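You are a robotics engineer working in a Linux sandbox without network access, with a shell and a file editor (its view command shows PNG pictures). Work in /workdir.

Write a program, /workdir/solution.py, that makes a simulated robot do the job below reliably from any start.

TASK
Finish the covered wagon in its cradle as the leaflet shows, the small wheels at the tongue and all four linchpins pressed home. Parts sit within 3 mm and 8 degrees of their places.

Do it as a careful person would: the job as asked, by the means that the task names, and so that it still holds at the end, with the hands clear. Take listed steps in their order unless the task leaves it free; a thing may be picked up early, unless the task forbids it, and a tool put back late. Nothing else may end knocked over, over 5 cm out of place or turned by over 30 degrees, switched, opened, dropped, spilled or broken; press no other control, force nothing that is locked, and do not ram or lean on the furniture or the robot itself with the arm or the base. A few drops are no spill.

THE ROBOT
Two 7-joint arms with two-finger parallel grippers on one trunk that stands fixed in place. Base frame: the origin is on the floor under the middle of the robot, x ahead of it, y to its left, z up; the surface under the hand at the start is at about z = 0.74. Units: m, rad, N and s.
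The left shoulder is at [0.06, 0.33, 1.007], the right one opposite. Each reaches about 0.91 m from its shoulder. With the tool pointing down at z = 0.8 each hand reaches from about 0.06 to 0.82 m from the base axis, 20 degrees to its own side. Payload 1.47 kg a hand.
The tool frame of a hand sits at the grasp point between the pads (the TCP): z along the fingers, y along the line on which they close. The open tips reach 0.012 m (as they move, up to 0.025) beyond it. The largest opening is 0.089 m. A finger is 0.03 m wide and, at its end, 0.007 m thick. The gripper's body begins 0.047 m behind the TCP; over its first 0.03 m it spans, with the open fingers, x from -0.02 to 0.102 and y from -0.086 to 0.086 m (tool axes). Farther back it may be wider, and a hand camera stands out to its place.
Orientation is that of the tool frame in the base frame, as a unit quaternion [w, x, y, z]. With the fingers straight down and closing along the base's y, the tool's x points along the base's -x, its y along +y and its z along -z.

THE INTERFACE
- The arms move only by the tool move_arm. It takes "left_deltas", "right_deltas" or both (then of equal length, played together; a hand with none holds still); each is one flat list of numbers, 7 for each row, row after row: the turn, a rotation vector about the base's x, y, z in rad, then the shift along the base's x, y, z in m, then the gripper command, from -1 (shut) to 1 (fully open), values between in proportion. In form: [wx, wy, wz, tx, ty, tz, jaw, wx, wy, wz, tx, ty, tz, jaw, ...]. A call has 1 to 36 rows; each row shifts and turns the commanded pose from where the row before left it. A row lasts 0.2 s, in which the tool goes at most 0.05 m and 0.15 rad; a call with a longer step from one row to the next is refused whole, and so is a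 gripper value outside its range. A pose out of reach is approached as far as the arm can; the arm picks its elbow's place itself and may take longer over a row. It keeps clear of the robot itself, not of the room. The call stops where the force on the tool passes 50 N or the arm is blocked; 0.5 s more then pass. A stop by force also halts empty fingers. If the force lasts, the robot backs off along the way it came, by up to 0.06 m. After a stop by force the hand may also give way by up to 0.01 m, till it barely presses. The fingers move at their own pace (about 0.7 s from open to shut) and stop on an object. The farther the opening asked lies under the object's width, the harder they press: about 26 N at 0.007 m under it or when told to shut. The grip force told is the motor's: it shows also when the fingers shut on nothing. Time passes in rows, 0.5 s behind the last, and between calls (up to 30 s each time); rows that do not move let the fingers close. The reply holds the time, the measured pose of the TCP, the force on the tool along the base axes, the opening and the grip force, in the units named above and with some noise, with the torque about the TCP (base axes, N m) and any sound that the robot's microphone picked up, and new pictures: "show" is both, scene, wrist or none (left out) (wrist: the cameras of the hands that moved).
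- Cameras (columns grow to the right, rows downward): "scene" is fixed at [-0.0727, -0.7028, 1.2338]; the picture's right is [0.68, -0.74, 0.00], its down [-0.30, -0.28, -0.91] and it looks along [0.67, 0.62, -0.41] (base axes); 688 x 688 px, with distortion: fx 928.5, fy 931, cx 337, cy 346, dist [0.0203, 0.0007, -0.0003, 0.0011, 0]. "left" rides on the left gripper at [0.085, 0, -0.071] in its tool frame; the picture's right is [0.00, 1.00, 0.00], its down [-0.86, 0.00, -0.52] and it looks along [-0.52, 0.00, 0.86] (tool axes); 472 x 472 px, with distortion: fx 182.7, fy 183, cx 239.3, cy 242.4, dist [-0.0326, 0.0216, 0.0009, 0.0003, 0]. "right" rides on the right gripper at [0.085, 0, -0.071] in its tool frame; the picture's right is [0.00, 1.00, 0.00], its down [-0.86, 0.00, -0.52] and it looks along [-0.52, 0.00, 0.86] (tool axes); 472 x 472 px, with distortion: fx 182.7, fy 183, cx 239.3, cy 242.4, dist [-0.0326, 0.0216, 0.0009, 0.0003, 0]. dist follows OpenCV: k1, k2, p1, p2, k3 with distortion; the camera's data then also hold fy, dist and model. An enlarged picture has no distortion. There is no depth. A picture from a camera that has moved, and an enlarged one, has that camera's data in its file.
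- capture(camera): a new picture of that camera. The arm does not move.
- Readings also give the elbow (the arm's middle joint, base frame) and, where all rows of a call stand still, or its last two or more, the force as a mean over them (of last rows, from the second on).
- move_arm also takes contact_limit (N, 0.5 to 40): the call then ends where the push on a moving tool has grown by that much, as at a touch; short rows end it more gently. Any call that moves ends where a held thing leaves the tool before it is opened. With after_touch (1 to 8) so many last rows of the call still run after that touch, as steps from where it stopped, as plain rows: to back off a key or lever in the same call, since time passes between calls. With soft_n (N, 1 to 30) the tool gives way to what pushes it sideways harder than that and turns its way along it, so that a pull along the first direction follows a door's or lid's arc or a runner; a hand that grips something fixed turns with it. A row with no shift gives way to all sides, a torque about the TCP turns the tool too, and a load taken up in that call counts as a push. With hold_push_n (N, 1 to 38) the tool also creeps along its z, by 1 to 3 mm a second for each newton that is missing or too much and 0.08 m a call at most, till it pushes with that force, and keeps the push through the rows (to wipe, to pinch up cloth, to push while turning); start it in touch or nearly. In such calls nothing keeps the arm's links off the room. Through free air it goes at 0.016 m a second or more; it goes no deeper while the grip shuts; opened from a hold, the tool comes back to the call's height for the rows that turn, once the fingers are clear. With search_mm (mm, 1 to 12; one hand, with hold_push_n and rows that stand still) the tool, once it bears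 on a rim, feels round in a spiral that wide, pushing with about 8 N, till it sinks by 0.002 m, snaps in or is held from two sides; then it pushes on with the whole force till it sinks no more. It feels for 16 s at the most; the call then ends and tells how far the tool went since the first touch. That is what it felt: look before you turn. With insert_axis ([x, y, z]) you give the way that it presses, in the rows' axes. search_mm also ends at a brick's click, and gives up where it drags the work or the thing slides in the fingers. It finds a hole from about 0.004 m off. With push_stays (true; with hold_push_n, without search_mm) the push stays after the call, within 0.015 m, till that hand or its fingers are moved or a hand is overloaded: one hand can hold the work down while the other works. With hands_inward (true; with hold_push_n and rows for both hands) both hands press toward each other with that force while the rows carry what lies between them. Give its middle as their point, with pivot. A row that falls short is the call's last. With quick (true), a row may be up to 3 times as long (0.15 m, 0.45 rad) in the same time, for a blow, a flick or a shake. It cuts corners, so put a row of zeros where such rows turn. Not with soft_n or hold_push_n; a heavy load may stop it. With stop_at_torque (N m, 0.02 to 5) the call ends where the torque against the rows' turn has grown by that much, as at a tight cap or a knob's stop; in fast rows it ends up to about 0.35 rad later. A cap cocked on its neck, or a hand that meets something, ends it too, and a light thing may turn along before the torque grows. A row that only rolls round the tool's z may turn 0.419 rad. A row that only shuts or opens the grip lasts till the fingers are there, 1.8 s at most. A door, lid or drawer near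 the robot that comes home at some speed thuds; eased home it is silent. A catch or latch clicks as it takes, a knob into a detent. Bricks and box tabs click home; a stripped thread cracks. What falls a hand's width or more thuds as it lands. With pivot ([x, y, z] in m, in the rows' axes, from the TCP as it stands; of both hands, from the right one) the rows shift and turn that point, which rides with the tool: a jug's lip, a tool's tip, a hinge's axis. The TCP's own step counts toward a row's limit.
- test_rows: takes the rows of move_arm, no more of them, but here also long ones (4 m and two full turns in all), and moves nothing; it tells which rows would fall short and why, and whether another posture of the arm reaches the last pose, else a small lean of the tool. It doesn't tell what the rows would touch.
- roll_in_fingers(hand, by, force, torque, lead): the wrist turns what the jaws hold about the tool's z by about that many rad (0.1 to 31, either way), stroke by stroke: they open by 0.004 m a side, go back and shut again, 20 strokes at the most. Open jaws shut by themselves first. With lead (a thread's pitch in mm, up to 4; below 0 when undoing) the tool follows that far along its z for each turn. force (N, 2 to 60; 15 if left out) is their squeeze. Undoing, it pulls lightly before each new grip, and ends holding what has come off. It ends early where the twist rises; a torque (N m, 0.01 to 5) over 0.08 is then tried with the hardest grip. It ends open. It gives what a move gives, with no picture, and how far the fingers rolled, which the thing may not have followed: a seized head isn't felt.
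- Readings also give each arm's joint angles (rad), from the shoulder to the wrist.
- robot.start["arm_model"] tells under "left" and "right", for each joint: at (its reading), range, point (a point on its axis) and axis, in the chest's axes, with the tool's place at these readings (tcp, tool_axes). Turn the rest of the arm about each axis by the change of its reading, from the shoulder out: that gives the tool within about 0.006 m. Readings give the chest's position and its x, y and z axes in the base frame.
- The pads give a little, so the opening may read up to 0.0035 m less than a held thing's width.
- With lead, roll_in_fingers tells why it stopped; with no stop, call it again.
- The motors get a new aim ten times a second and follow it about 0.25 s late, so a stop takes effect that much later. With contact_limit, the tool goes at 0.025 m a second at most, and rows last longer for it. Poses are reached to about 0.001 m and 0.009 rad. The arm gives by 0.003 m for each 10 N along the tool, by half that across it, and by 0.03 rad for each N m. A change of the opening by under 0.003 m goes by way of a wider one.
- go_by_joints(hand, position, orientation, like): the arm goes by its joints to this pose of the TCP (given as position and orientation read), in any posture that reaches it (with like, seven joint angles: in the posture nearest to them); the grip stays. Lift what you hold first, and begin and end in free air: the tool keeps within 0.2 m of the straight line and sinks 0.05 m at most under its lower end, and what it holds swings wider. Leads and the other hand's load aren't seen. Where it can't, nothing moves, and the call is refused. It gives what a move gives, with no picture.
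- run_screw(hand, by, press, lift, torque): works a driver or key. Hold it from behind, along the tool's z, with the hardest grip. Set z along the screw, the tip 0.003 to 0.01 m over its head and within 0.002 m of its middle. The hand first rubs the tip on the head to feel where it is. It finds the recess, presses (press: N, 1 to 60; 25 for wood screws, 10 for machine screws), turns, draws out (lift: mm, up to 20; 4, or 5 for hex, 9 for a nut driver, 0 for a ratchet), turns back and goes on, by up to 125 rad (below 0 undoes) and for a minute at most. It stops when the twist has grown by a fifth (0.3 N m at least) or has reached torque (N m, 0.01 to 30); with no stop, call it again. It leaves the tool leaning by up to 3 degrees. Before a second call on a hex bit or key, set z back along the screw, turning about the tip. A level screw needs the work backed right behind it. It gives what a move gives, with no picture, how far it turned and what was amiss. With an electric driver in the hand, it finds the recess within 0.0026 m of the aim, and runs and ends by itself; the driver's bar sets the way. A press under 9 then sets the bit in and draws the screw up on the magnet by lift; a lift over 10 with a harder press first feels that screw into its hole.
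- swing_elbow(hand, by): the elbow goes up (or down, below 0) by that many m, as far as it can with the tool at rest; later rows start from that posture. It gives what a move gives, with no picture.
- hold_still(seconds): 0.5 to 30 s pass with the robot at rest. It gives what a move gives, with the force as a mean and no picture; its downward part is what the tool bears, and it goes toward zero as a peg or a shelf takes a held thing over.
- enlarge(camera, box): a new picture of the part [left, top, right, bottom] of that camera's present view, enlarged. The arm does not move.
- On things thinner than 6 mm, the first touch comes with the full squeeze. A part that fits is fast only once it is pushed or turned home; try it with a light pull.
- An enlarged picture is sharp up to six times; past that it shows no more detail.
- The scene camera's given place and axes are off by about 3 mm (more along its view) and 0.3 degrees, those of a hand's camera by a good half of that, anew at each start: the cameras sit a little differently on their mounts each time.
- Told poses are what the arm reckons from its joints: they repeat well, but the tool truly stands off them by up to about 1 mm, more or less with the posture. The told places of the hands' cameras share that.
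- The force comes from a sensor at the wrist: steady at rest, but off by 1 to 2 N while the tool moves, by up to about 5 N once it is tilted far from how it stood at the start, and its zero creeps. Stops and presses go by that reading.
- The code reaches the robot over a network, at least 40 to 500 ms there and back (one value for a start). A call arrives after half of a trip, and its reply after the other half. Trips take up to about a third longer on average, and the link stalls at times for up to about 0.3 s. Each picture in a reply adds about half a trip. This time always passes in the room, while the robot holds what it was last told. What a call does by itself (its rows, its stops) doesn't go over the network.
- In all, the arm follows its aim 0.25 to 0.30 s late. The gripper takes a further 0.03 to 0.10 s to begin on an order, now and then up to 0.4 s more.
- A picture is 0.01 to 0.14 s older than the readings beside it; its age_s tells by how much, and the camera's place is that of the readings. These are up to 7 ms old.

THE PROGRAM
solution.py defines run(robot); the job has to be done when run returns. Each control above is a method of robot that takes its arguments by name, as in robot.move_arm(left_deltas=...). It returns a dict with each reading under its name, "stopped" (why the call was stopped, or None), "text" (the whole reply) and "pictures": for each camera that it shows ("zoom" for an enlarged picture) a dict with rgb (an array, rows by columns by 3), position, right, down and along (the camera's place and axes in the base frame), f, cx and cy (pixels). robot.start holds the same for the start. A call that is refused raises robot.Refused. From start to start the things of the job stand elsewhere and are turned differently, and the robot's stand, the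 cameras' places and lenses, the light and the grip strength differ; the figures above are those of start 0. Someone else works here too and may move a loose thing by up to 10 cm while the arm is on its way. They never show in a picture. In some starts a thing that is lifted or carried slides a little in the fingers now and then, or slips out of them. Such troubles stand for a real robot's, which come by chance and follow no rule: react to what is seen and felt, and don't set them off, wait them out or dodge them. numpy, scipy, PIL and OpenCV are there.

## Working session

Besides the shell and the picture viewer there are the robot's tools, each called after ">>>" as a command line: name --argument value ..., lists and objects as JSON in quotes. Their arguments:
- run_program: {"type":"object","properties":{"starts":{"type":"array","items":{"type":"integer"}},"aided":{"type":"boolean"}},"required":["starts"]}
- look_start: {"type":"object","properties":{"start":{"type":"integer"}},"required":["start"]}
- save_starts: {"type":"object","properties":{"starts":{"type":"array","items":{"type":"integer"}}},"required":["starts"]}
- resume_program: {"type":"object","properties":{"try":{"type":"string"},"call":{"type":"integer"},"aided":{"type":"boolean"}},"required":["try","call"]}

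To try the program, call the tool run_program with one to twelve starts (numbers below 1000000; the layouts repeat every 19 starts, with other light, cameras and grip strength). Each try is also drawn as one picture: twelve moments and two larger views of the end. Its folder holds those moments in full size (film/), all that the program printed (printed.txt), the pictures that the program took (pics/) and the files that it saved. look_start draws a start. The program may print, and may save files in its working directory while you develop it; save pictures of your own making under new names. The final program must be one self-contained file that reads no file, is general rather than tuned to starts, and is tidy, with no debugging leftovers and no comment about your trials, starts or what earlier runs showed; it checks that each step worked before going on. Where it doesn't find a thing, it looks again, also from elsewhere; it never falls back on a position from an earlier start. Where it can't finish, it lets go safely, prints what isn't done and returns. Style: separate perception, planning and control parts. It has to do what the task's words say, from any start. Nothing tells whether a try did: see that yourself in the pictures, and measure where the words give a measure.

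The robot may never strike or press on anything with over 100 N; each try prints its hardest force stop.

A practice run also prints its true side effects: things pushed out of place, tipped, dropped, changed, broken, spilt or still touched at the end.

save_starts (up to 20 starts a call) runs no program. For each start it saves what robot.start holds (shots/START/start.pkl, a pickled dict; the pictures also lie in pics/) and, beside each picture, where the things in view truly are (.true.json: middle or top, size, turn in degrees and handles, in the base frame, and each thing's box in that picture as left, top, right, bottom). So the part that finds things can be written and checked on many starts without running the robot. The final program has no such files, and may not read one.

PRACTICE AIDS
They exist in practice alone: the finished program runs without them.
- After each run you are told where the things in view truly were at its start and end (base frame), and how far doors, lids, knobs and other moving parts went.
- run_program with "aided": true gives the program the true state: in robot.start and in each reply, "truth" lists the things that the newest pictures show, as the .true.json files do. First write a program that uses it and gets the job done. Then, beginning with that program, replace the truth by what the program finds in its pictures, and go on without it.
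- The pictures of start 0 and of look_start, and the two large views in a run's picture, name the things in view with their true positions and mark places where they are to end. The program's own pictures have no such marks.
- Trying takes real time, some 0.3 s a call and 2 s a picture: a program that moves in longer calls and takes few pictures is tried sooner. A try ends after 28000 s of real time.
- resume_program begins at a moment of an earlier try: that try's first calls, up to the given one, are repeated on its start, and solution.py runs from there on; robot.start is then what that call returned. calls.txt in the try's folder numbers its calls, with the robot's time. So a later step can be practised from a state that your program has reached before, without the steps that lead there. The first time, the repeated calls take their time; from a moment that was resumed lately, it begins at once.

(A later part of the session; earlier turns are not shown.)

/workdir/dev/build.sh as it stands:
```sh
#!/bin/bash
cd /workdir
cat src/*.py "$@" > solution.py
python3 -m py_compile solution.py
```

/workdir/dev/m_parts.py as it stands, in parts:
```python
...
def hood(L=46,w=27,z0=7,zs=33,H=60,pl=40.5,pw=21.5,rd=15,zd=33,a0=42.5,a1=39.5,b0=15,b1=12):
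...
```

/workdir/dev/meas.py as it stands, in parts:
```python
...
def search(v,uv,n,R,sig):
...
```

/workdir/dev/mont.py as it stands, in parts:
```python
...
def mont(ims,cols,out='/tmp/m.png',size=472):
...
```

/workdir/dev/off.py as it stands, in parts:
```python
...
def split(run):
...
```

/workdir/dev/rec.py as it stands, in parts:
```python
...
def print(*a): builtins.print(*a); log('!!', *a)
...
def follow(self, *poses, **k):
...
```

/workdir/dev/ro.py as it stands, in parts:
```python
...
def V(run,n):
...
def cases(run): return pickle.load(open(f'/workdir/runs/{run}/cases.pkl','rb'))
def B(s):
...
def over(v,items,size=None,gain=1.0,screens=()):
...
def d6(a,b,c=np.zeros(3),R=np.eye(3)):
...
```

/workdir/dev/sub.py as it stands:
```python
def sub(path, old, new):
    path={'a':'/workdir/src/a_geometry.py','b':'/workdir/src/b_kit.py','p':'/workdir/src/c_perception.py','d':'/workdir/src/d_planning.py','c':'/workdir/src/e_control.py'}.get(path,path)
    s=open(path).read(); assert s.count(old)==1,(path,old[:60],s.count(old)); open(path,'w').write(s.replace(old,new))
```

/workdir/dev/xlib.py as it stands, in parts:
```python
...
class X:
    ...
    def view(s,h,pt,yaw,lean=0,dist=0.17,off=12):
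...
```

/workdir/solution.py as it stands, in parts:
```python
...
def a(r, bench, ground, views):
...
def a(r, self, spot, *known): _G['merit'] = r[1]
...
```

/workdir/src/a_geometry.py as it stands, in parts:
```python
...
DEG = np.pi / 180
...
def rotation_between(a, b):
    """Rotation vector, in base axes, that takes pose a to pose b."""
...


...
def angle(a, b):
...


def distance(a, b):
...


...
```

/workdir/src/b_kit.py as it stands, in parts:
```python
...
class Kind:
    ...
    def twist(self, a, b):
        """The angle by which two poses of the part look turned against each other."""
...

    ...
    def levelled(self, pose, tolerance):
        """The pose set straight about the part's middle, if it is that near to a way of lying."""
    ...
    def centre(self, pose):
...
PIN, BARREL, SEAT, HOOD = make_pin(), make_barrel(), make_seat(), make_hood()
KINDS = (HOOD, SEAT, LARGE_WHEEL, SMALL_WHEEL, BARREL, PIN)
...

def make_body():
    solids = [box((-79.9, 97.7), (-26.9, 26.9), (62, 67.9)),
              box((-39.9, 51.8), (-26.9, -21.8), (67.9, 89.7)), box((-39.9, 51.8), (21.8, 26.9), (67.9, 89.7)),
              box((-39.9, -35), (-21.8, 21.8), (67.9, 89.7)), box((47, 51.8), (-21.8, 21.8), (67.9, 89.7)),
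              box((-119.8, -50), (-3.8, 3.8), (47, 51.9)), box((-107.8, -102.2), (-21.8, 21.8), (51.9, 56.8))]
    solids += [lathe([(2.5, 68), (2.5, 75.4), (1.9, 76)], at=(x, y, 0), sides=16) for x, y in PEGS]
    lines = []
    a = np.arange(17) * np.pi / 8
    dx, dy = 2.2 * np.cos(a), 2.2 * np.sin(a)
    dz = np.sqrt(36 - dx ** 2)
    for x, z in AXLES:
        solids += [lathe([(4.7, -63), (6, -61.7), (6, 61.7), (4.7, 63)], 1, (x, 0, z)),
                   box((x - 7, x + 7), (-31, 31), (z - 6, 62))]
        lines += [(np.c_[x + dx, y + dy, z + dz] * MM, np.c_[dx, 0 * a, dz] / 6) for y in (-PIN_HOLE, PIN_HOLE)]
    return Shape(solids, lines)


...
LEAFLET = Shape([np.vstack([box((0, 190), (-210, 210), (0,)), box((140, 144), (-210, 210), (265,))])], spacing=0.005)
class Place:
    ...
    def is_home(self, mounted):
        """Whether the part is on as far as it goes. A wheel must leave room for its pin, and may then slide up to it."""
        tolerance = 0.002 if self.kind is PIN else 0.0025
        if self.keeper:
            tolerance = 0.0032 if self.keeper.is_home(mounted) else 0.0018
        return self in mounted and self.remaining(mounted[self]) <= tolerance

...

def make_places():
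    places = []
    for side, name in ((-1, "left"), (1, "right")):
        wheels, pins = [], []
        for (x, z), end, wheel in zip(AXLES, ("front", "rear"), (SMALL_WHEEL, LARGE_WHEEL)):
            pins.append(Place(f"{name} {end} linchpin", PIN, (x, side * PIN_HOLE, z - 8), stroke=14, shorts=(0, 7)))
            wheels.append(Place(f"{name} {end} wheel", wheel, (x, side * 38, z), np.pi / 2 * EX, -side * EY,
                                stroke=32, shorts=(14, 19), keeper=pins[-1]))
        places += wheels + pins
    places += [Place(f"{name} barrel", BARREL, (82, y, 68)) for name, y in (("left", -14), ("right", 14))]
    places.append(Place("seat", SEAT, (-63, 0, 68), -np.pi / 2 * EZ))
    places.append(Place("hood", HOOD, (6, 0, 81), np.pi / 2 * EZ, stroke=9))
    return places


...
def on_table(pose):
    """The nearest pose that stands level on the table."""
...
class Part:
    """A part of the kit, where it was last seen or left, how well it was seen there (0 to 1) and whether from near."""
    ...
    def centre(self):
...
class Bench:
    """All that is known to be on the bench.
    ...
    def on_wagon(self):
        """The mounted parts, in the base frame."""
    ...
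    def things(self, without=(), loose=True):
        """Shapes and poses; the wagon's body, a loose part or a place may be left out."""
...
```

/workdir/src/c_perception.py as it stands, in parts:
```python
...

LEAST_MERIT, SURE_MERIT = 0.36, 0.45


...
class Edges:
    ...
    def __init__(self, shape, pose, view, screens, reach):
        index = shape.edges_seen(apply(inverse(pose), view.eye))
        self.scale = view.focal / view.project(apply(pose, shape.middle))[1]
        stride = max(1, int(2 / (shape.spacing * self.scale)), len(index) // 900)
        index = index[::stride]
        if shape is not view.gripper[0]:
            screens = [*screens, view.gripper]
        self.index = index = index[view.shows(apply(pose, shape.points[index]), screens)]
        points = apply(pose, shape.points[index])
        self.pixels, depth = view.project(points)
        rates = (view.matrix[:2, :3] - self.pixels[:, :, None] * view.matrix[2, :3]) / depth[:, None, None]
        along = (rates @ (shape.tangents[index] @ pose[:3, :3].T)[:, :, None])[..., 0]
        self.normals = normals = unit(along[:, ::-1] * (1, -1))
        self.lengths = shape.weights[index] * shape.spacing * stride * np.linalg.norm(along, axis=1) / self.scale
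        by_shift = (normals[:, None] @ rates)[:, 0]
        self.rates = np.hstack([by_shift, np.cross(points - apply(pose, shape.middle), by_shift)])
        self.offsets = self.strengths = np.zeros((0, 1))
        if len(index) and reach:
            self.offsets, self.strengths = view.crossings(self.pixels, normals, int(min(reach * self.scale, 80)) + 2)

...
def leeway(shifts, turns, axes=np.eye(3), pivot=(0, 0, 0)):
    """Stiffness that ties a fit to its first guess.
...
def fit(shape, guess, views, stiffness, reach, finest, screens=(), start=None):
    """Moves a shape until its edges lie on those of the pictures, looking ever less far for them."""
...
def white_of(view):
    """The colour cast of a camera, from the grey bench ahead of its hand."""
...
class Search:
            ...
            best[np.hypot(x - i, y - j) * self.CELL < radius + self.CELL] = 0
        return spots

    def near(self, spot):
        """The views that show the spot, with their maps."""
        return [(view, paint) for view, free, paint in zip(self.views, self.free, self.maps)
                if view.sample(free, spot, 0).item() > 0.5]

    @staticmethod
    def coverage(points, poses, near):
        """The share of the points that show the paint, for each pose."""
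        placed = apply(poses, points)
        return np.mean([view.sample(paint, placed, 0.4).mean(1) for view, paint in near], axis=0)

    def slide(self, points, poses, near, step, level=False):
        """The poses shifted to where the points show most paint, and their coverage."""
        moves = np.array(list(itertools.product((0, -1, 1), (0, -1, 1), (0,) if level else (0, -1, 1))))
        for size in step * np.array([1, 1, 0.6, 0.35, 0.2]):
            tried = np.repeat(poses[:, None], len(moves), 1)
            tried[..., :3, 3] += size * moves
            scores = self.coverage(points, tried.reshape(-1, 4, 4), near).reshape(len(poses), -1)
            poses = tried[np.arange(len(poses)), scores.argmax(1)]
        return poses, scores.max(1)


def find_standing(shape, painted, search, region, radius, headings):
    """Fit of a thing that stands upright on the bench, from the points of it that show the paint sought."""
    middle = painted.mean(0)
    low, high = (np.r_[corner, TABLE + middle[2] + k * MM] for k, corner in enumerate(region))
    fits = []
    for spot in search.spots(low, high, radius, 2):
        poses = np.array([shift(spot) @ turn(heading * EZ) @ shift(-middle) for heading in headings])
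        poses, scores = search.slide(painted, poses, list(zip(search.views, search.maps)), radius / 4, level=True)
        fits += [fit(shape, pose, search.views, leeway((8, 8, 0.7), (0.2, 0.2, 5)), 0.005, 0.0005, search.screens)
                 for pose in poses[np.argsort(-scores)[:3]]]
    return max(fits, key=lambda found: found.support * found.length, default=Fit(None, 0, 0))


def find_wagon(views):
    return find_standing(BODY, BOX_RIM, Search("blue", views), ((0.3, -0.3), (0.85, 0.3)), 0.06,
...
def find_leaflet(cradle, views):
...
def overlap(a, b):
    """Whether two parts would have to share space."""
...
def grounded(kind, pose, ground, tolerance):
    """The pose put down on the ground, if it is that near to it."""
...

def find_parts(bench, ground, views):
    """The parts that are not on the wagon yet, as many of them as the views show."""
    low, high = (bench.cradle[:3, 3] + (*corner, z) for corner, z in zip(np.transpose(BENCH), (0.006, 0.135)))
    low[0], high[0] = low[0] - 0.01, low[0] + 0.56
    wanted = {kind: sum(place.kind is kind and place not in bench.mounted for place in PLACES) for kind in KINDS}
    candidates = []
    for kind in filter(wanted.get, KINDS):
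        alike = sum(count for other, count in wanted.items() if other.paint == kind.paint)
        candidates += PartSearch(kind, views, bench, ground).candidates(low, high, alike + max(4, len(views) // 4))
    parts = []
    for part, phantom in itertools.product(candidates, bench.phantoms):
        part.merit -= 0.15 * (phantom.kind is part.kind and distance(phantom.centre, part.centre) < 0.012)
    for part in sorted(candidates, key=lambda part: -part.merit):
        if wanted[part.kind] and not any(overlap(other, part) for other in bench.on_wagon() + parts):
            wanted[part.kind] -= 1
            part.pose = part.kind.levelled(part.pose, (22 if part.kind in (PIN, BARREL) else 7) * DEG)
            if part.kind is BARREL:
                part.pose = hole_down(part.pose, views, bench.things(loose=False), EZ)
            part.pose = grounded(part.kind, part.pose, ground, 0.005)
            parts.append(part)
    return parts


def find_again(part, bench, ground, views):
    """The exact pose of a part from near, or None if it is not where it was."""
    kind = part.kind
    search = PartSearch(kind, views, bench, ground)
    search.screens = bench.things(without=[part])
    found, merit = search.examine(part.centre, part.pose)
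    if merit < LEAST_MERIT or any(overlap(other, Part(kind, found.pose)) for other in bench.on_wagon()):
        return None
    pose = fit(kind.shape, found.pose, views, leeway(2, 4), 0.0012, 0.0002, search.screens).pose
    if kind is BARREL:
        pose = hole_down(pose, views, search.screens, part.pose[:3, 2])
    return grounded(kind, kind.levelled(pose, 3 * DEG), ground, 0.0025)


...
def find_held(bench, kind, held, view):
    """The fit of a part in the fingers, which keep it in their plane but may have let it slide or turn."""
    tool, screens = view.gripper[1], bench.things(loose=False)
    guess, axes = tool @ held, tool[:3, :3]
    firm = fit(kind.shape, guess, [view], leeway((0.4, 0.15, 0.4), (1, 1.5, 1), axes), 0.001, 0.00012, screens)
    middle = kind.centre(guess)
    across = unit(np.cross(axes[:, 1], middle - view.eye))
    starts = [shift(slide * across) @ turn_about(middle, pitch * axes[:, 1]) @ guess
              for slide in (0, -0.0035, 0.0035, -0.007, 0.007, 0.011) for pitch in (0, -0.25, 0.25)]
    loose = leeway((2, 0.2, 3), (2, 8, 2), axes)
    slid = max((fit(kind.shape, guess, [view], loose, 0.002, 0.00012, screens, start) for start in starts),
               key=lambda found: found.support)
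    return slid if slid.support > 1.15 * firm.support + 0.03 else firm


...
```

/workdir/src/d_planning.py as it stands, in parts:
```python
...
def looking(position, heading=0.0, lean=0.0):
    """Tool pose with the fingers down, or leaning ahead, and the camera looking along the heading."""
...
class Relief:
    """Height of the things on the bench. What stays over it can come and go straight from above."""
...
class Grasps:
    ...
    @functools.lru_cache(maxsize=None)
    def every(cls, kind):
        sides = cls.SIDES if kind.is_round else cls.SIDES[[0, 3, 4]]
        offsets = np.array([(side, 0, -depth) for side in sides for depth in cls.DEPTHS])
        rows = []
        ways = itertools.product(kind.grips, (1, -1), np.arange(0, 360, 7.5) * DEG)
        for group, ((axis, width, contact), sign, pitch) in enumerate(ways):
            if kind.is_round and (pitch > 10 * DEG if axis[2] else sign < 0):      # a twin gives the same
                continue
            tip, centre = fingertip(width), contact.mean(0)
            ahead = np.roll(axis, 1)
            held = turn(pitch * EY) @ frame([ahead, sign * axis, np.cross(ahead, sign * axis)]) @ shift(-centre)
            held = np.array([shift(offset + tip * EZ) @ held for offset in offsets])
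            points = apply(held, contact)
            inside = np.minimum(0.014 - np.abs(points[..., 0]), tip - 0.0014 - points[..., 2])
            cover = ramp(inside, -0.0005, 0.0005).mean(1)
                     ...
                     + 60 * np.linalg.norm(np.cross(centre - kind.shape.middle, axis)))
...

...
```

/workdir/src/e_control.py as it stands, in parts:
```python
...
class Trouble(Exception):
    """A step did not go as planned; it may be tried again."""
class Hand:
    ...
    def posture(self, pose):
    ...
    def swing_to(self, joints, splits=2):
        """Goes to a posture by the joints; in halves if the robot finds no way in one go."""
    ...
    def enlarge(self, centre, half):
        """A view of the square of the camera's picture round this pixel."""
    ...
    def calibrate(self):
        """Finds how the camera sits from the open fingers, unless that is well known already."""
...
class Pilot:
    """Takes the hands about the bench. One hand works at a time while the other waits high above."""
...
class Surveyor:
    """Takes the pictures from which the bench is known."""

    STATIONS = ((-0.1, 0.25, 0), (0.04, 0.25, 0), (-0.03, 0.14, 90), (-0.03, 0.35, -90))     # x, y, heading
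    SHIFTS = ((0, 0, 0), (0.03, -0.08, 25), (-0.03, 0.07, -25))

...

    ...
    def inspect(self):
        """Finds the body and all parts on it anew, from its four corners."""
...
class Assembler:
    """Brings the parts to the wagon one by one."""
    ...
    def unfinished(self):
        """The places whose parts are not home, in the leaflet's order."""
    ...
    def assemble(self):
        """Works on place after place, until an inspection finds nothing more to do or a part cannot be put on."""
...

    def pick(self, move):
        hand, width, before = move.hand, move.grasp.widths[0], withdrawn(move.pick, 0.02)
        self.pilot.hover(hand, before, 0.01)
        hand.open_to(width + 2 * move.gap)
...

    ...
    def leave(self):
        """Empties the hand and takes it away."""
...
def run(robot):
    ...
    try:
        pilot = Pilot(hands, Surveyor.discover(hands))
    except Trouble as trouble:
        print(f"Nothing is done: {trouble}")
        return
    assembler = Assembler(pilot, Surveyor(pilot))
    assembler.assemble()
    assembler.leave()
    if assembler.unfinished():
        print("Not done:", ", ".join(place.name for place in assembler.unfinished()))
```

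View /workdir/runs/018_start18/film.png

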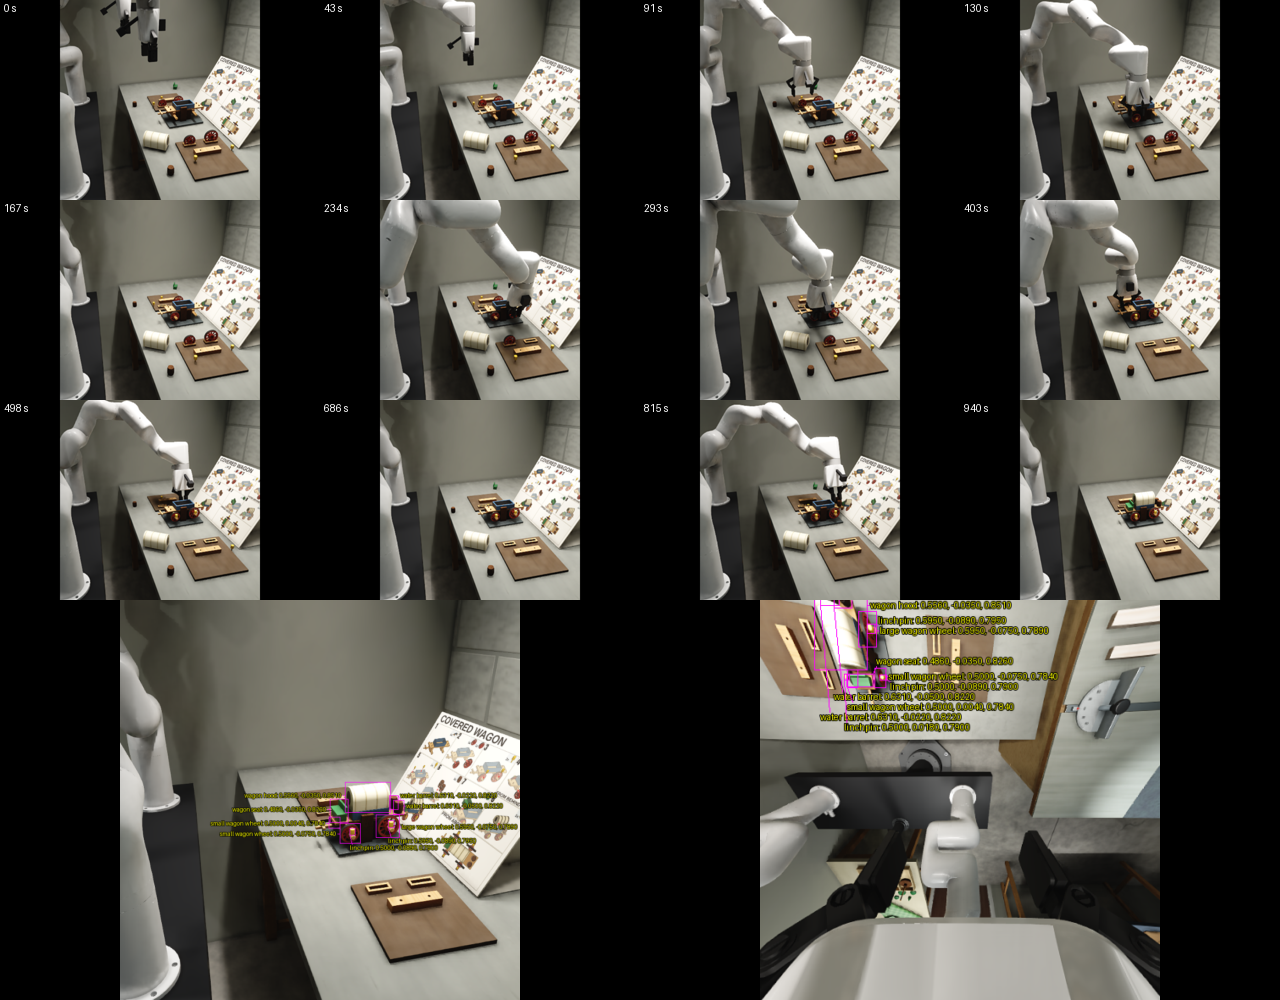

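```bash
cd /workdir/dev; export OMP_NUM_THREADS=1 OPENBLAS_NUM_THREADS=1; grep -n -A9 "again \[87, 88\]" ../runs/018_start14/log.txt | cut -c1-220; grep -n -B1 "again \[87, 88\]" ../runs/018_start14/log.txt | head -1;  echo; grep -n -B3 -A8 "held 125" ../runs/018_start18/log.txt | cut -c1-220; grep -n "PARTS\|barrel \[" ../runs/018_start18/log.txt | cut -c1-420; echo; grep -n -B6 -A7 "6.5:2.7" ../runs/018_start2/log.txt | cut -c1-250
python3 - <<'E'
from ro import *
ims=[]
for c in cases('018_start14'):
    if c['f']=='again' and c['views']==[87,88]:
        b=B(c['bench']);p=b.loose[c['part']]
        for n in c['views']: ims.append(over(V('018_start14',n),[(p.kind.shape,p.pose,(0,255,0)),(p.kind.shape,c['out'],(255,0,0))],420,1.6))
for c in cases('018_start18'):
    if c['f']=='held' and c['views']==[125]:
        v=V('018_start18',125);ims.append(over(v,[(HOOD.shape,v.gripper[1]@c['held'],(0,255,0)),(HOOD.shape,c['out'],(255,0,0))],420,1.0))
import inspect
mont(ims,3) if 'cols' in str(inspect.signature(mont)) or len(inspect.signature(mont).parameters)>1 else mont(ims)
E
cat mont.py
```

```text
99:  again [87, 88] m0.41 [-1.1 -0.0  1.8][-1.9 12.8  0.8] low0.0 tw13
100-  held 89 s0.44 L233 [1.5 0.0 1.8][-1.2 12.6 -0.0]
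101-  body [90] s0.56 L574 [-0.1  1.5 -0.1][ 0.1 -0.4  0.2] #470
102-  held 91 s0.36 L233 [-0.0 -0.0  0.1][0.0 0.1 0.0]
103-  body [90, 92] s0.53 L1304 [-0.1  1.7 -0.6][ 0.1 -0.6  0.0] #473
104- 10.0:0.3/0.3a0.3 9.0:0.2/0.1a0.0 7.8:0.1/0.0a0.3 6.0:0.3/0.3a0.3 4.8:0.5/0.2a0.1 3.9:0.6/0.3 1.8:0.4/0.2 0.0:0.5/0.2 True lean10 cant-2 cam-90 off [-0.1  0.0  0.0]
105-  body [93] s0.54 L756 [-0.7  1.6 -0.4][ 0.1 -0.7  0.3] #487
106-  mounted right barrel 93 s0.44 p0.71 L218 [-0.0  0.0  0.3][-0.1  0.4  0.1]
107-seat [call 487, 981s] left c0.1 short0 lean-7 cant0 cam-18 held [ 0.3  0.0 13.5] at [-77.4 403.9  18.0]
108-  again [94, 95] m0.68 [-0.9  1.2  0.0][ 0.0 -0.0 -0.1] low0.0 tw0
98-right barrel [call 453, 929s] left c2.6 short0 lean22 cant0 cam15 held [-1.5  0.0 19.6] at [129.3 419.8  14.0]

128-  mounted seat 122 s0.37 p0.98 L338 [ 0.1  0.3 -0.8][-0.1 -0.5  0.2]
129-hood [call 591, 1132s] left c0.3 short0 lean0 cant-0 cam-34 held [0.0 0.0 3.9] at [-178.2 -170.0   30.0]
130-  again [123, 124] m0.73 [ 0.3 -0.4  0.0][-0.0 -0.0 -0.1] low0.0 tw0
131:  held 125 s0.38 L983 [-1.3  0.0 16.5][0.1 0.4 0.1]
132-  body [126] s0.52 L512 [0.0 0.5 0.7][ 0.2  0.1 -0.1] #608
133-  held 127 s0.39 L985 [-0.1  0.0  0.0][ 0.0  0.0 -0.0]
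134-  body [126, 128] s0.53 L823 [0.0 0.4 0.5][ 0.3 -0.0 -0.1] #611
135- 10.9:-0.2/0.4a0.4 10.9:-0.2/0.5a0.8 10.0:0.3/0.5a0.7 8.5:-0.0/0.3a0.4 7.4:-0.5/0.6a0.4 6.5:-0.1/0.4a0.3 4.9:-0.1/0.2 2.3:-0.3/0.3 0.9:-0.3/0.2 -0.1:-0.1/0.3 True lean-0 cant-0 cam-0 off [-0.0  0.5 -0.1]
136-  body [129] s0.48 L370 [0.1 0.5 0.4][-0.3  0.1 -0.0] #627
137-  mounted hood 129 s0.40 p0.93 L944 [ 0.1 -0.0 -0.1][-1.5 -0.5 -0.2]
138-  body [130, 131, 132, 133] s0.33 L3353 [0.4 0.9 0.3][ 0.1 -0.2 -0.2] #638
139-  mounted left front wheel 130 s0.34 p0.66 L738 [ 0.1 -2.7  0.1][-0.4  0.1  0.9]
4:PARTS 4 19 ba[-174 -326   14]t0 ho[-178 -171   30]t0 li[ -77 -307   23]t0 li[-30 224  23]t0 se[126 409  18]t0 ba[-191  212   14]t0 li[-96 161  23]t0 la[ 38 139  36]t90 sm[-52 142  31]t90 sm[ -56 -213   32]t90 la[  34 -218   36]t90 li[  88 -280   14]t0
89:left barrel [call 440, 865s] right c0.3 short0 lean-7 cant-0 cam-61 held [ 0.5  0.0 15.9] at [-190.8  212.4   14.0]
101:PARTS 86 101 ba[-174 -325   14]t0 se[127 410  18]t0 ho[-178 -170   30]t0 ba[-212  143   14]t0
102:left barrel [call 488, 965s] left c0.6 short0 lean15 cant-0 cam-150 held [-1.0  0.0 19.8] at [-212.4  143.0   14.0]
111:right barrel [call 522, 1032s] left c1.1 short0 lean22 cant0 cam-60 held [-1.5  0.0 19.6] at [-174.8 -324.9   14.0]

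107-seat [call 501, 969s] left c0.2 short0 lean-7 cant-0 cam-93 held [-0.3  0.0 13.6] at [-111.4   99.9   18.0]
108-  again [94, 95] m0.79 [-0.5  0.5  0.0][ 0.0 -0.0  0.6] low0.0 tw1
109-  held 96 s0.50 L392 [-0.7 -0.1  0.9][0.4 0.3 0.1]
110-  body [97] s0.61 L714 [-0.7 -0.6 -0.1][-0.0 -0.0  0.2] #521
111-  held 98 s0.57 L392 [-0.3 -0.1  0.4][-0.2  0.6 -0.0]
112-  body [97, 99] s0.54 L1077 [-0.7 -0.5  0.1][ 0.1 -0.0  0.2] #524
113: 9.5:-0.2/0.2a0.5 8.6:-0.1/0.5a0.5 7.3:0.1/0.6a0.5 6.9:0.7/0.4a0.3 6.5:2.7/0.4a0.7 False lean-8 cant0 cam0 off [-0.2 -0.4  6.5]
114-  held 100 s0.53 L392 [-0.1 -0.0  0.1][0.1 0.1 0.0]
115-  body [101] s0.50 L522 [-0.8 -0.4  0.0][0.2 0.1 0.2] #534
116- 9.4:-0.3/0.3a0.3 9.5:-0.3/0.4a0.8 8.3:-0.2/0.5a0.3 7.0:-0.1/0.5a0.1 6.5:0.7/0.5a0.1 6.4:4.1/0.8a0.3 6.4:3.8/0.7a0.3 6.4:2.4/1.3a0.4 6.3:4.4/0.4a0.1 False lean-9 cant0 cam0 off [-0.1  0.0  6.3]
117-  held 102 s0.53 L392 [-0.1 -0.0  0.1][0.1 0.1 0.1]
118-  body [103] s0.51 L530 [-1.0 -0.4  0.1][ 0.1 -0.2  0.1] #548
119- 9.9:-0.2/0.5a0.4 9.7:0.1/0.3a0.9 8.5:0.0/0.0a0.4 7.4:0.0/0.2a0.3 6.3:0.0/0.1a0.5 4.5:-0.0/0.1a0.7 3.5:-0.2/0.1 1.2:-0.2/0.1 0.3:0.0/0.4 True lean-8 cant0 cam0 off [-0.4  0.5  0.3]
120-  body [104] s0.62 L575 [-0.7 -0.5 -0.1][0.1 0.0 0.3] #563
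import sys,pickle,cv2,numpy as np
def load(run,i): return pickle.load(open(f'/workdir/runs/{run}/v{i:03d}.pkl','rb'))
def mont(ims,cols,out='/tmp/m.png',size=472):
    ims=[cv2.resize(i,(size,size),interpolation=cv2.INTER_AREA if i.shape[0]>size else cv2.INTER_CUBIC) for i in ims]
    while len(ims)%cols: ims.append(ims[0]*0)
    cv2.imwrite(out,np.vstack([np.hstack(ims[i:i+cols]) for i in range(0,len(ims),cols)])[:,:,::-1])
if __name__=='__main__':
    run=sys.argv[1];cols=int(sys.argv[2]);ims=[]
    for i in sys.argv[3:]:
        im=load(run,int(i))['rgb'].copy(); cv2.putText(im,i,(4,16),0,0.6,(255,0,255),2); ims.append(im)
    mont(ims,cols)
```

View /tmp/m.png

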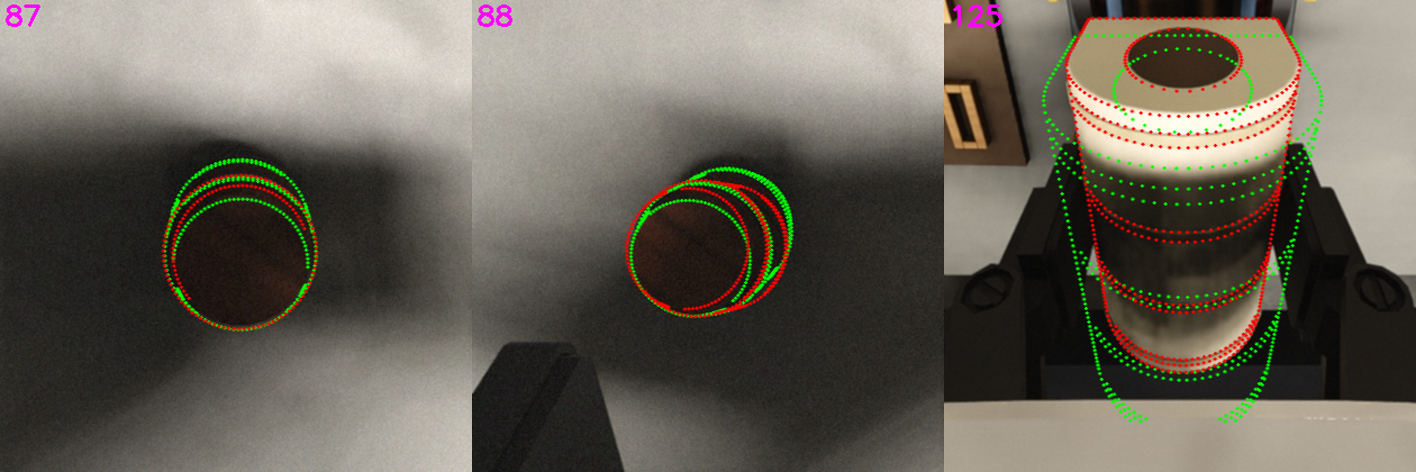

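```bash
cd /workdir/dev; export OMP_NUM_THREADS=1 OPENBLAS_NUM_THREADS=1; cat > t_lev.py <<'E'
from ro import *
def tilt(kind,P): return np.linalg.norm(rotation_between(P,kind.levelled(P,1)))/DEG
def tl(kind,P):
    ups=np.array([P[:3,:3]@t[:3,:3]@u for t in kind.twins for u in kind.rests]);L=kind.levelled(P,1)
    return angle(P[:3,2],L[:3,2])/DEG if kind.is_round else np.linalg.norm(rotation_between(P,L))/DEG
def job(run):
    o=[]
    for c in cases(run):
        if c['f']=='again' and c['out'] is not None:
            b=B(c['bench']);p=b.loose[c['part']];kind=p.kind
            if tl(kind,c['out'])<0.5: continue
            vs=[V(run,n) for n in c['views']];ground=Relief(b.cradle,b.things(loose=False));sc=b.things(without=[p])
            free=fit(kind.shape,c['out'],vs,leeway(2,4),0.0012,0.0002,sc)
            g=grounded(kind,kind.levelled(free.pose,22*DEG),ground,0.005)
            lev=fit(kind.shape,g,vs,leeway((2,2,0.5),(0.1,0.1,4)),0.002,0.0002,sc)
            o.append(f"{run[4:]} {c['views'][0]} {kind.name} survey t{tl(kind,p.pose):.0f} near t{tl(kind,c['out']):.0f} free {free.support:.2f} lev {lev.support:.2f} t{tl(kind,lev.pose):.1f} {d6(lev.pose,p.pose,kind.shape.middle)}")
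    return o
if __name__=='__main__':
    from multiprocessing import Pool
    runs=sorted(d.split('/')[-1] for d in glob.glob('/workdir/runs/0*') if d.split('/')[-1]>='012')
    for o in Pool(2).imap(job,runs):
        for l in o: print(l,flush=True)
E
timeout 500 python3 t_lev.py; grep -h "again" ../runs/01[2-8]*/log.txt | grep -v None | sed 's/.* m\([0-9.]*\) .*/\1/' | sort -n | head -12 | tr '\n' ' '
```

```text
start31 116 barrel survey t0 near t3 free 0.65 lev 0.47 t0.1 [ 0.92  0.55 -0.08][-0.04  0.04 -0.01]
start31 130 hood survey t0 near t6 free 0.52 lev 0.21 t0.1 [-1.2  -0.85 -1.3 ][-0.04  0.13 -1.14]
start27 127 hood survey t10 near t11 free 0.50 lev 0.22 t0.0 [-0.25 -0.51  2.68][-10.43   0.42  -1.28]
start42 125 seat survey t4 near t1 free 0.59 lev 0.51 t0.2 [ 0.79 -1.17  0.99][2.67 2.61 0.01]
start10 73 small wheel survey t10 near t11 free 0.63 lev 0.38 t0.0 [-0.06 -0.45  1.08][-9.95 -1.75 -2.56]
start10 134 linchpin survey t25 near t33 free 0.59 lev 0.58 t32.9 [ 0.17  1.26 -0.66][  9.54   4.29 -10.16]
start10 170 seat survey t18 near t19 free 0.36 lev 0.16 t0.0 [ 2.3  -0.9   1.93][ 18.37   0.97 -12.9 ]
start11 100 large wheel survey t19 near t19 free 0.55 lev 0.24 t0.0 [-0.3   0.29 -3.52][ -6.19 -18.25   0.59]
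start11 102 large wheel survey t19 near t18 free 0.55 lev 0.26 t0.0 [ 0.13 -0.23 -0.57][ -6.85 -17.37  -0.49]
start17 157 barrel survey t0 near t4 free 0.46 lev 0.25 t0.1 [0.21 1.2  0.44][-163.91   74.26   -0.  ]
start17 159 barrel survey t4 near t3 free 0.64 lev 0.44 t0.1 [-0.21 -0.75 -0.84][ -2.55  -5.45 179.76]
start17 161 barrel survey t3 near t4 free 0.47 lev 0.35 t0.1 [ 0.14  0.06 -0.68][ -2.2   -4.66 179.11]
start17 163 barrel survey t4 near t4 free 0.52 lev 0.41 t0.0 [-0.18 -0.56  0.14][ -2.5   -5.38 179.78]
start17 165 barrel survey t4 near t4 free 0.48 lev 0.26 t0.0 [-0.93 -2.2   2.84][ -2.42  -5.13 178.63]
start17 167 barrel survey t4 near t4 free 0.51 lev 0.35 t0.0 [-0.46 -1.72  0.94][-3.53  1.65 -0.45]
start17 181 hood survey t11 near t10 free 0.46 lev 0.14 t0.1 [0.24 0.22 0.53][  1.85 -10.57   2.33]
start1 202 hood survey t21 near t21 free 0.59 lev 0.29 t0.0 [ 1.08 -1.54 -1.5 ][20.59 -5.05  0.96]
start16 160 seat survey t7 near t1 free 0.55 lev 0.52 t0.1 [ 0.24 -0.79 -0.44][6.11 3.82 0.52]
start16 186 seat survey t7 near t1 free 0.55 lev 0.52 t0.1 [-0.01 -0.34 -0.42][6.09 3.84 0.67]
start16 212 seat survey t7 near t1 free 0.55 lev 0.53 t0.1 [ 0.69 -0.8  -1.14][6.07 3.89 0.01]
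start16 219 hood survey t15 near t17 free 0.56 lev 0.48 t0.3 [-1.67 -1.54 -1.18][-13.97   5.9   -0.44]
start14 87 barrel survey t0 near t13 free 0.19 lev 0.18 t0.0 [0.27 0.36 0.02][-0.   -0.    0.89]
start15 89 barrel survey t0 near t8 free 0.38 lev 0.40 t0.0 [ 0.28 -0.24 -0.39][-0.   -0.01 -1.14]
0.41 0.44 0.45 0.50 0.51 0.52 0.53 0.53 0.56 0.59 0.59 0.60 
```

```bash
cd /workdir/dev; export OMP_NUM_THREADS=1 OPENBLAS_NUM_THREADS=1; python3 - <<'E'
from sub import sub
sub('p','''    if merit < LEAST_MERIT or any(overlap(other, Part(kind, found.pose)) for other in bench.on_wagon()):
        return None
    pose = fit(kind.shape, found.pose, views, leeway(2, 4), 0.0012, 0.0002, search.screens).pose
    if kind is BARREL:
''','''    if merit < CONFIRMING_MERIT or any(overlap(other, Part(kind, found.pose)) for other in bench.on_wagon()):
        return None
    pose = leaning_or_level(kind, found.pose, views, ground, search.screens)
    if kind is BARREL:
''')
sub('p','''    return grounded(kind, kind.levelled(pose, 3 * DEG), ground, 0.0025)
''','''    return grounded(kind, pose, ground, 0.0025)
''')
sub('p','''def find_parts(bench''','''def leaning_or_level(kind, guess, views, ground, screens):
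    """The exact pose of a loose part. It is taken to lie level unless the pictures clearly show it leaning."""
    free = fit(kind.shape, guess, views, leeway(2, 4), 0.0012, 0.0002, screens)
    pose = kind.levelled(free.pose, 3 * DEG)
    level = grounded(kind, kind.levelled(pose, 22 * DEG), ground, 0.005)
    if kind.twist(pose, level) < 2 * DEG or angle(pose[2, :3], level[2, :3]) < 2 * DEG:
        return pose
    level = fit(kind.shape, level, views, leeway((2, 2, 0.5), (0.1, 0.1, 4)), 0.002, 0.0002, screens)
    return level.pose if level.support > 0.9 * free.support else pose


def find_parts(bench''')
sub('p','''    if kind.twist(pose, level) < 2 * DEG or angle(pose[2, :3], level[2, :3]) < 2 * DEG:
''','''    if kind.twist(pose, level) < 2 * DEG:
''')
sub('p','''LEAST_MERIT, SURE_MERIT = 0.36, 0.45
''','''LEAST_MERIT, SURE_MERIT = 0.36, 0.45      # for a part seen from afar to count at all, and to end the search
CONFIRMING_MERIT = 0.3                    # for the same part seen again from near, in the hand's shadow
''')
sub('p','''(0, -0.0035, 0.0035, -0.007, 0.007, 0.011) for pitch''','''0.0036 * np.arange(-3, 5) for pitch''')
E
cat > t_again.py <<'E'
from ro import *
def job(run):
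    o=[];n=0
    for c in cases(run):
        if c['f']=='again' and c['out'] is not None:
            b=B(c['bench']);p=b.loose[c['part']];kind=p.kind;n+=1
            vs=[V(run,n) for n in c['views']];ground=Relief(b.cradle,b.things(loose=False))
            r=find_again(p,b,ground,vs)
            if r is None: o.append(f"{run} {c['views']} {kind.name} None")
            elif distance(kind.centre(r),kind.centre(c['out']))>0.0005 or kind.twist(r,c['out'])>1.5*DEG: o.append(f"{run} {c['views']} {kind.name} {d6(r,c['out'],kind.shape.middle)} tw{kind.twist(r,c['out'])/DEG:.0f}")
        if c['f']=='held':
            b=B(c['bench']);kind=KINDS[c['kind']];r=find_held(b,kind,c['held'],V(run,c['views'][0])).pose
            if distance(kind.centre(r),kind.centre(c['out']))>0.0004 or kind.twist(r,c['out'])>1.5*DEG: o.append(f"{run} held {c['views']} {kind.name} {d6(r,c['out'],kind.shape.middle)} tw{kind.twist(r,c['out'])/DEG:.0f}")
    return o+[f'{run} {n}']
if __name__=='__main__':
    from multiprocessing import Pool
    runs=sys.argv[1:] or sorted(d.split('/')[-1] for d in glob.glob('/workdir/runs/0*') if d.split('/')[-1]>='016')
    for o in Pool(2).imap(job,runs):
        for l in o: print(l,flush=True)
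E
timeout 570 python3 t_again.py
```

```text
016_start10 14
016_start11 16
016_start17 [159, 160] barrel [-0. -0.  0.][163.34 -75.62  -0.  ] tw180
016_start17 [163, 164] barrel [0. 0. 0.][-163.72   74.8    -0.  ] tw180
016_start17 22
017_start1 [120, 121] linchpin None
017_start1 19
017_start16 [186, 187] seat [-0.    0.   -0.53][-1.07 -1.02 -0.  ] tw1
017_start16 17
017_start2 5
018_start14 [87, 88] barrel [ 1.36  0.39 -1.84][  2.01 -12.83   0.12] tw13
018_start14 12
018_start15 [89, 90] barrel [-0.03  1.77 -1.18][7.64 0.11 0.03] tw8
018_start15 12
018_start18 12
018_start2 12
```

```bash
cd /workdir/dev; ./build.sh; awk 'length>120{print FILENAME": "FNR": "length}' ../src/*.py; python3 -m pyflakes ../solution.py 2>&1 | head; python3 - <<'E'
import ast,re,collections
s=open('/workdir/solution.py').read();t=ast.parse(s)
names=collections.Counter(re.findall(r'[A-Za-z_]\w*',s))
defs=set()
for n in ast.walk(t):
    if isinstance(n,(ast.FunctionDef,ast.ClassDef)): defs.add(n.name)
    if isinstance(n,ast.Name) and isinstance(n.ctx,ast.Store): defs.add(n.id)
    if isinstance(n,ast.Attribute) and isinstance(n.ctx,ast.Store): defs.add(n.attr)
    if isinstance(n,ast.arg): defs.add(n.arg)
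print([d for d in defs if names[d]<2])
loads={n.attr for n in ast.walk(t) if isinstance(n,ast.Attribute) and isinstance(n.ctx,ast.Load)}
print({n.attr for n in ast.walk(t) if isinstance(n,ast.Attribute) and isinstance(n.ctx,ast.Store)}-loads)
for f in ast.walk(t):
    if isinstance(f,ast.FunctionDef):
        st={n.id for n in ast.walk(f) if isinstance(n,ast.Name) and isinstance(n.ctx,ast.Store)}|{a.arg for a in f.args.args}
        ld={n.id for n in ast.walk(f) if isinstance(n,ast.Name) and isinstance(n.ctx,ast.Load)}
        u=st-ld-{'_','self','cls'}
        if u: print(f.name,u)
        if not ast.get_docstring(f) and f.end_lineno-f.lineno>9: print('nodoc',f.name,f.end_lineno-f.lineno)
E
grep -n -i "start\b\|trial\|earlier\|debug" ../solution.py | grep '#\|"""'
```

```text
../src/b_kit.py: 197: 121
python3.13: No module named pyflakes
['run', '__getitem__']
{'index'}
nodoc make_seat 10
nodoc make_hood 14
nodoc make_body 14
nodoc make_places 12
nodoc run 11
nodoc __init__ 23
nodoc __init__ 10
nodoc __init__ 18
nodoc __init__ 13
nodoc _draw 13
nodoc every 21
nodoc __init__ 12
nodoc pick 13
```

```bash
cd /workdir/dev; grep -n "\.index" ../src/*.py rec.py ro.py; python3 - <<'E'
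from sub import sub
sub('p','self.index = index = index[view.shows','index = index[view.shows')
sub('b','"""Whether the part is on as far as it goes. A wheel must leave room for its pin, and may then slide up to it."""','"""Whether the part is right on. A wheel must leave room for its pin, and may then slide up to it."""')
sub('b','''def make_places():
''','''def make_places():
    """The places in the leaflet's order: wheels and pins side by side, the barrels, the seat and the hood."""
''')
sub('b','''def make_body():
''','''def make_body():
    """Floor, box, tongue, pegs, and the axles with their pin holes."""
''')
sub('d','''    def every(cls, kind):
''','''    def every(cls, kind):
        """All grasps in which the pads cover enough of a grip and pinch nothing else."""
''')
sub('c','''    def pick(self, move):
''','''    def pick(self, move):
        """Closes the fingers on the part, checks its width, and lifts it."""
''')
sub('c','''    @staticmethod
    def discover(hands):
        """The bench with the wagon and the leaflet, from high above."""
        for x, y, lean in ((0.45, 0.2, 10), (0.38, 0.22, 25), (0.5, 0.25, 0)):
            views = []
            for hand in hands:
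                hand.swing_to(hand.posture(looking((x, y * hand.side, 1.08), 15 * DEG * hand.side, lean * DEG)))
                hand.follow()
            for hand in hands:
                hand.calibrate()
                views.append(hand.enlarge((hand.pixels / 2,) * 2, hand.pixels / 2))
                views[-1].white = hand.white = white_of(views[-1])
            wagon = find_wagon(views)
            if wagon.support > 0.25:
                break
        for hand in hands:
            hand.swing_to(hand.park)
        if wagon.support <= 0.25:
            raise Trouble("the wagon was not found")
        bench = Bench(wagon.pose)
        bench.wagon = bench.cradle
        bench.furniture[LEAFLET] = on_table(find_leaflet(bench.cradle, views).pose)
        return bench
''','''    @staticmethod
    def _overview(hands, x, y, lean):
        """One whole view from each hand, high over its half of the bench."""
        views = []
        for hand in hands:
            hand.swing_to(hand.posture(looking((x, y * hand.side, 1.08), 15 * DEG * hand.side, lean * DEG)))
            hand.follow()
        for hand in hands:
            hand.calibrate()
            views.append(hand.enlarge((hand.pixels / 2,) * 2, hand.pixels / 2))
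            views[-1].white = hand.white = white_of(views[-1])
        for hand in hands:
            hand.swing_to(hand.park)
        return views

    @classmethod
    def discover(cls, hands):
        """The bench with the wagon and the leaflet, or None if no outlook shows the wagon."""
        for outlook in cls.OUTLOOKS:
            try:
                views = cls._overview(hands, *outlook)
            except Trouble as trouble:
                print(f"Looking round: {trouble}")
                continue
            wagon = find_wagon(views)
            if wagon.support > 0.25:
                bench = Bench(on_table(wagon.pose))
                bench.furniture[LEAFLET] = on_table(find_leaflet(bench.cradle, views).pose)
                return bench
        return None
''')
sub('c','''    STATIONS = (''','''    OUTLOOKS = ((0.45, 0.2, 10), (0.38, 0.22, 25), (0.5, 0.25, 0))      # x, y, lean
    STATIONS = (''')
sub('c','''    try:
        pilot = Pilot(hands, Surveyor.discover(hands))
    except Trouble as trouble:
        print(f"Nothing is done: {trouble}")
        return
    assembler = Assembler(pilot, Surveyor(pilot))
    assembler.assemble()
    assembler.leave()
    if assembler.unfinished():
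        print("Not done:", ", ".join(place.name for place in assembler.unfinished()))
''','''    bench = Surveyor.discover(hands)
    if bench is None:
        print("Nothing is done: the wagon was not found")
        return
    pilot = Pilot(hands, bench)
    assembler = Assembler(pilot, Surveyor(pilot))
    try:
        assembler.assemble()
    finally:
        assembler.leave()
    if assembler.unfinished():
        print("Not done:", ", ".join(place.name for place in assembler.unfinished()))
''')
E
./build.sh; awk 'length>120{print FILENAME": "FNR": "length}' ../src/*.py; grep -n "^calib" ../runs/01[2-8]*/log.txt | awk '{print $3}' | sort | uniq -c | head -8; grep -h "^cradle" ../runs/018*/log.txt
```

```text
../src/c_perception.py:125:        self.index = index = index[view.shows(apply(pose, shape.points[index]), screens)]
rec.py:19:    return dict(wagon=b.wagon, furniture=[([LEAFLET, BOARDS[-1], BOARDS[1]].index(s), p) for s, p in b.furniture.items()], loose=[(KINDS.index(p.kind), p.pose) for p in b.loose], mounted={PLACES.index(k): v for k, v in b.mounted.items()})
rec.py:30:    _case(f='parts', bench=_state(bench), views=_ns(views), out=[(KINDS.index(p.kind), p.pose) for p in r])
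rec.py:36:    _case(f='again', bench=_state(bench), part=bench.loose.index(part), views=_ns(views), out=r)
rec.py:40:    _case(f='body', bench=_state(bench), views=_ns(views), screens=[([k.shape for k in KINDS].index(s), p) for s, p in screens], out=r.pose)
rec.py:44:    T = view.gripper[1]; _case(f='held', bench=_state(bench), kind=KINDS.index(kind), held=held, views=[view.number], out=r.pose)
rec.py:50:    _case(f='mounted', bench=_state(bench), place=PLACES.index(place), views=_ns(views), out=r and r.pose)
      2 s0.74
      5 s0.76
      2 s0.77
      4 s0.78
      8 s0.79
      7 s0.80
      8 s0.81
      2 s0.82
cradle [601.2 -85.9 740.0]
cradle [600.8 -36.5 740.0]
cradle [550.5 -34.9 740.0]
cradle [450.8  15.4 740.0]
```

```bash
cd /workdir/dev; ./build.sh dev/rec.py; df -h /workdir | tail -1; du -sh ../runs
```

```text
/dev/vda        252G  5.3G   76G   7% /
3.9G	../runs
```

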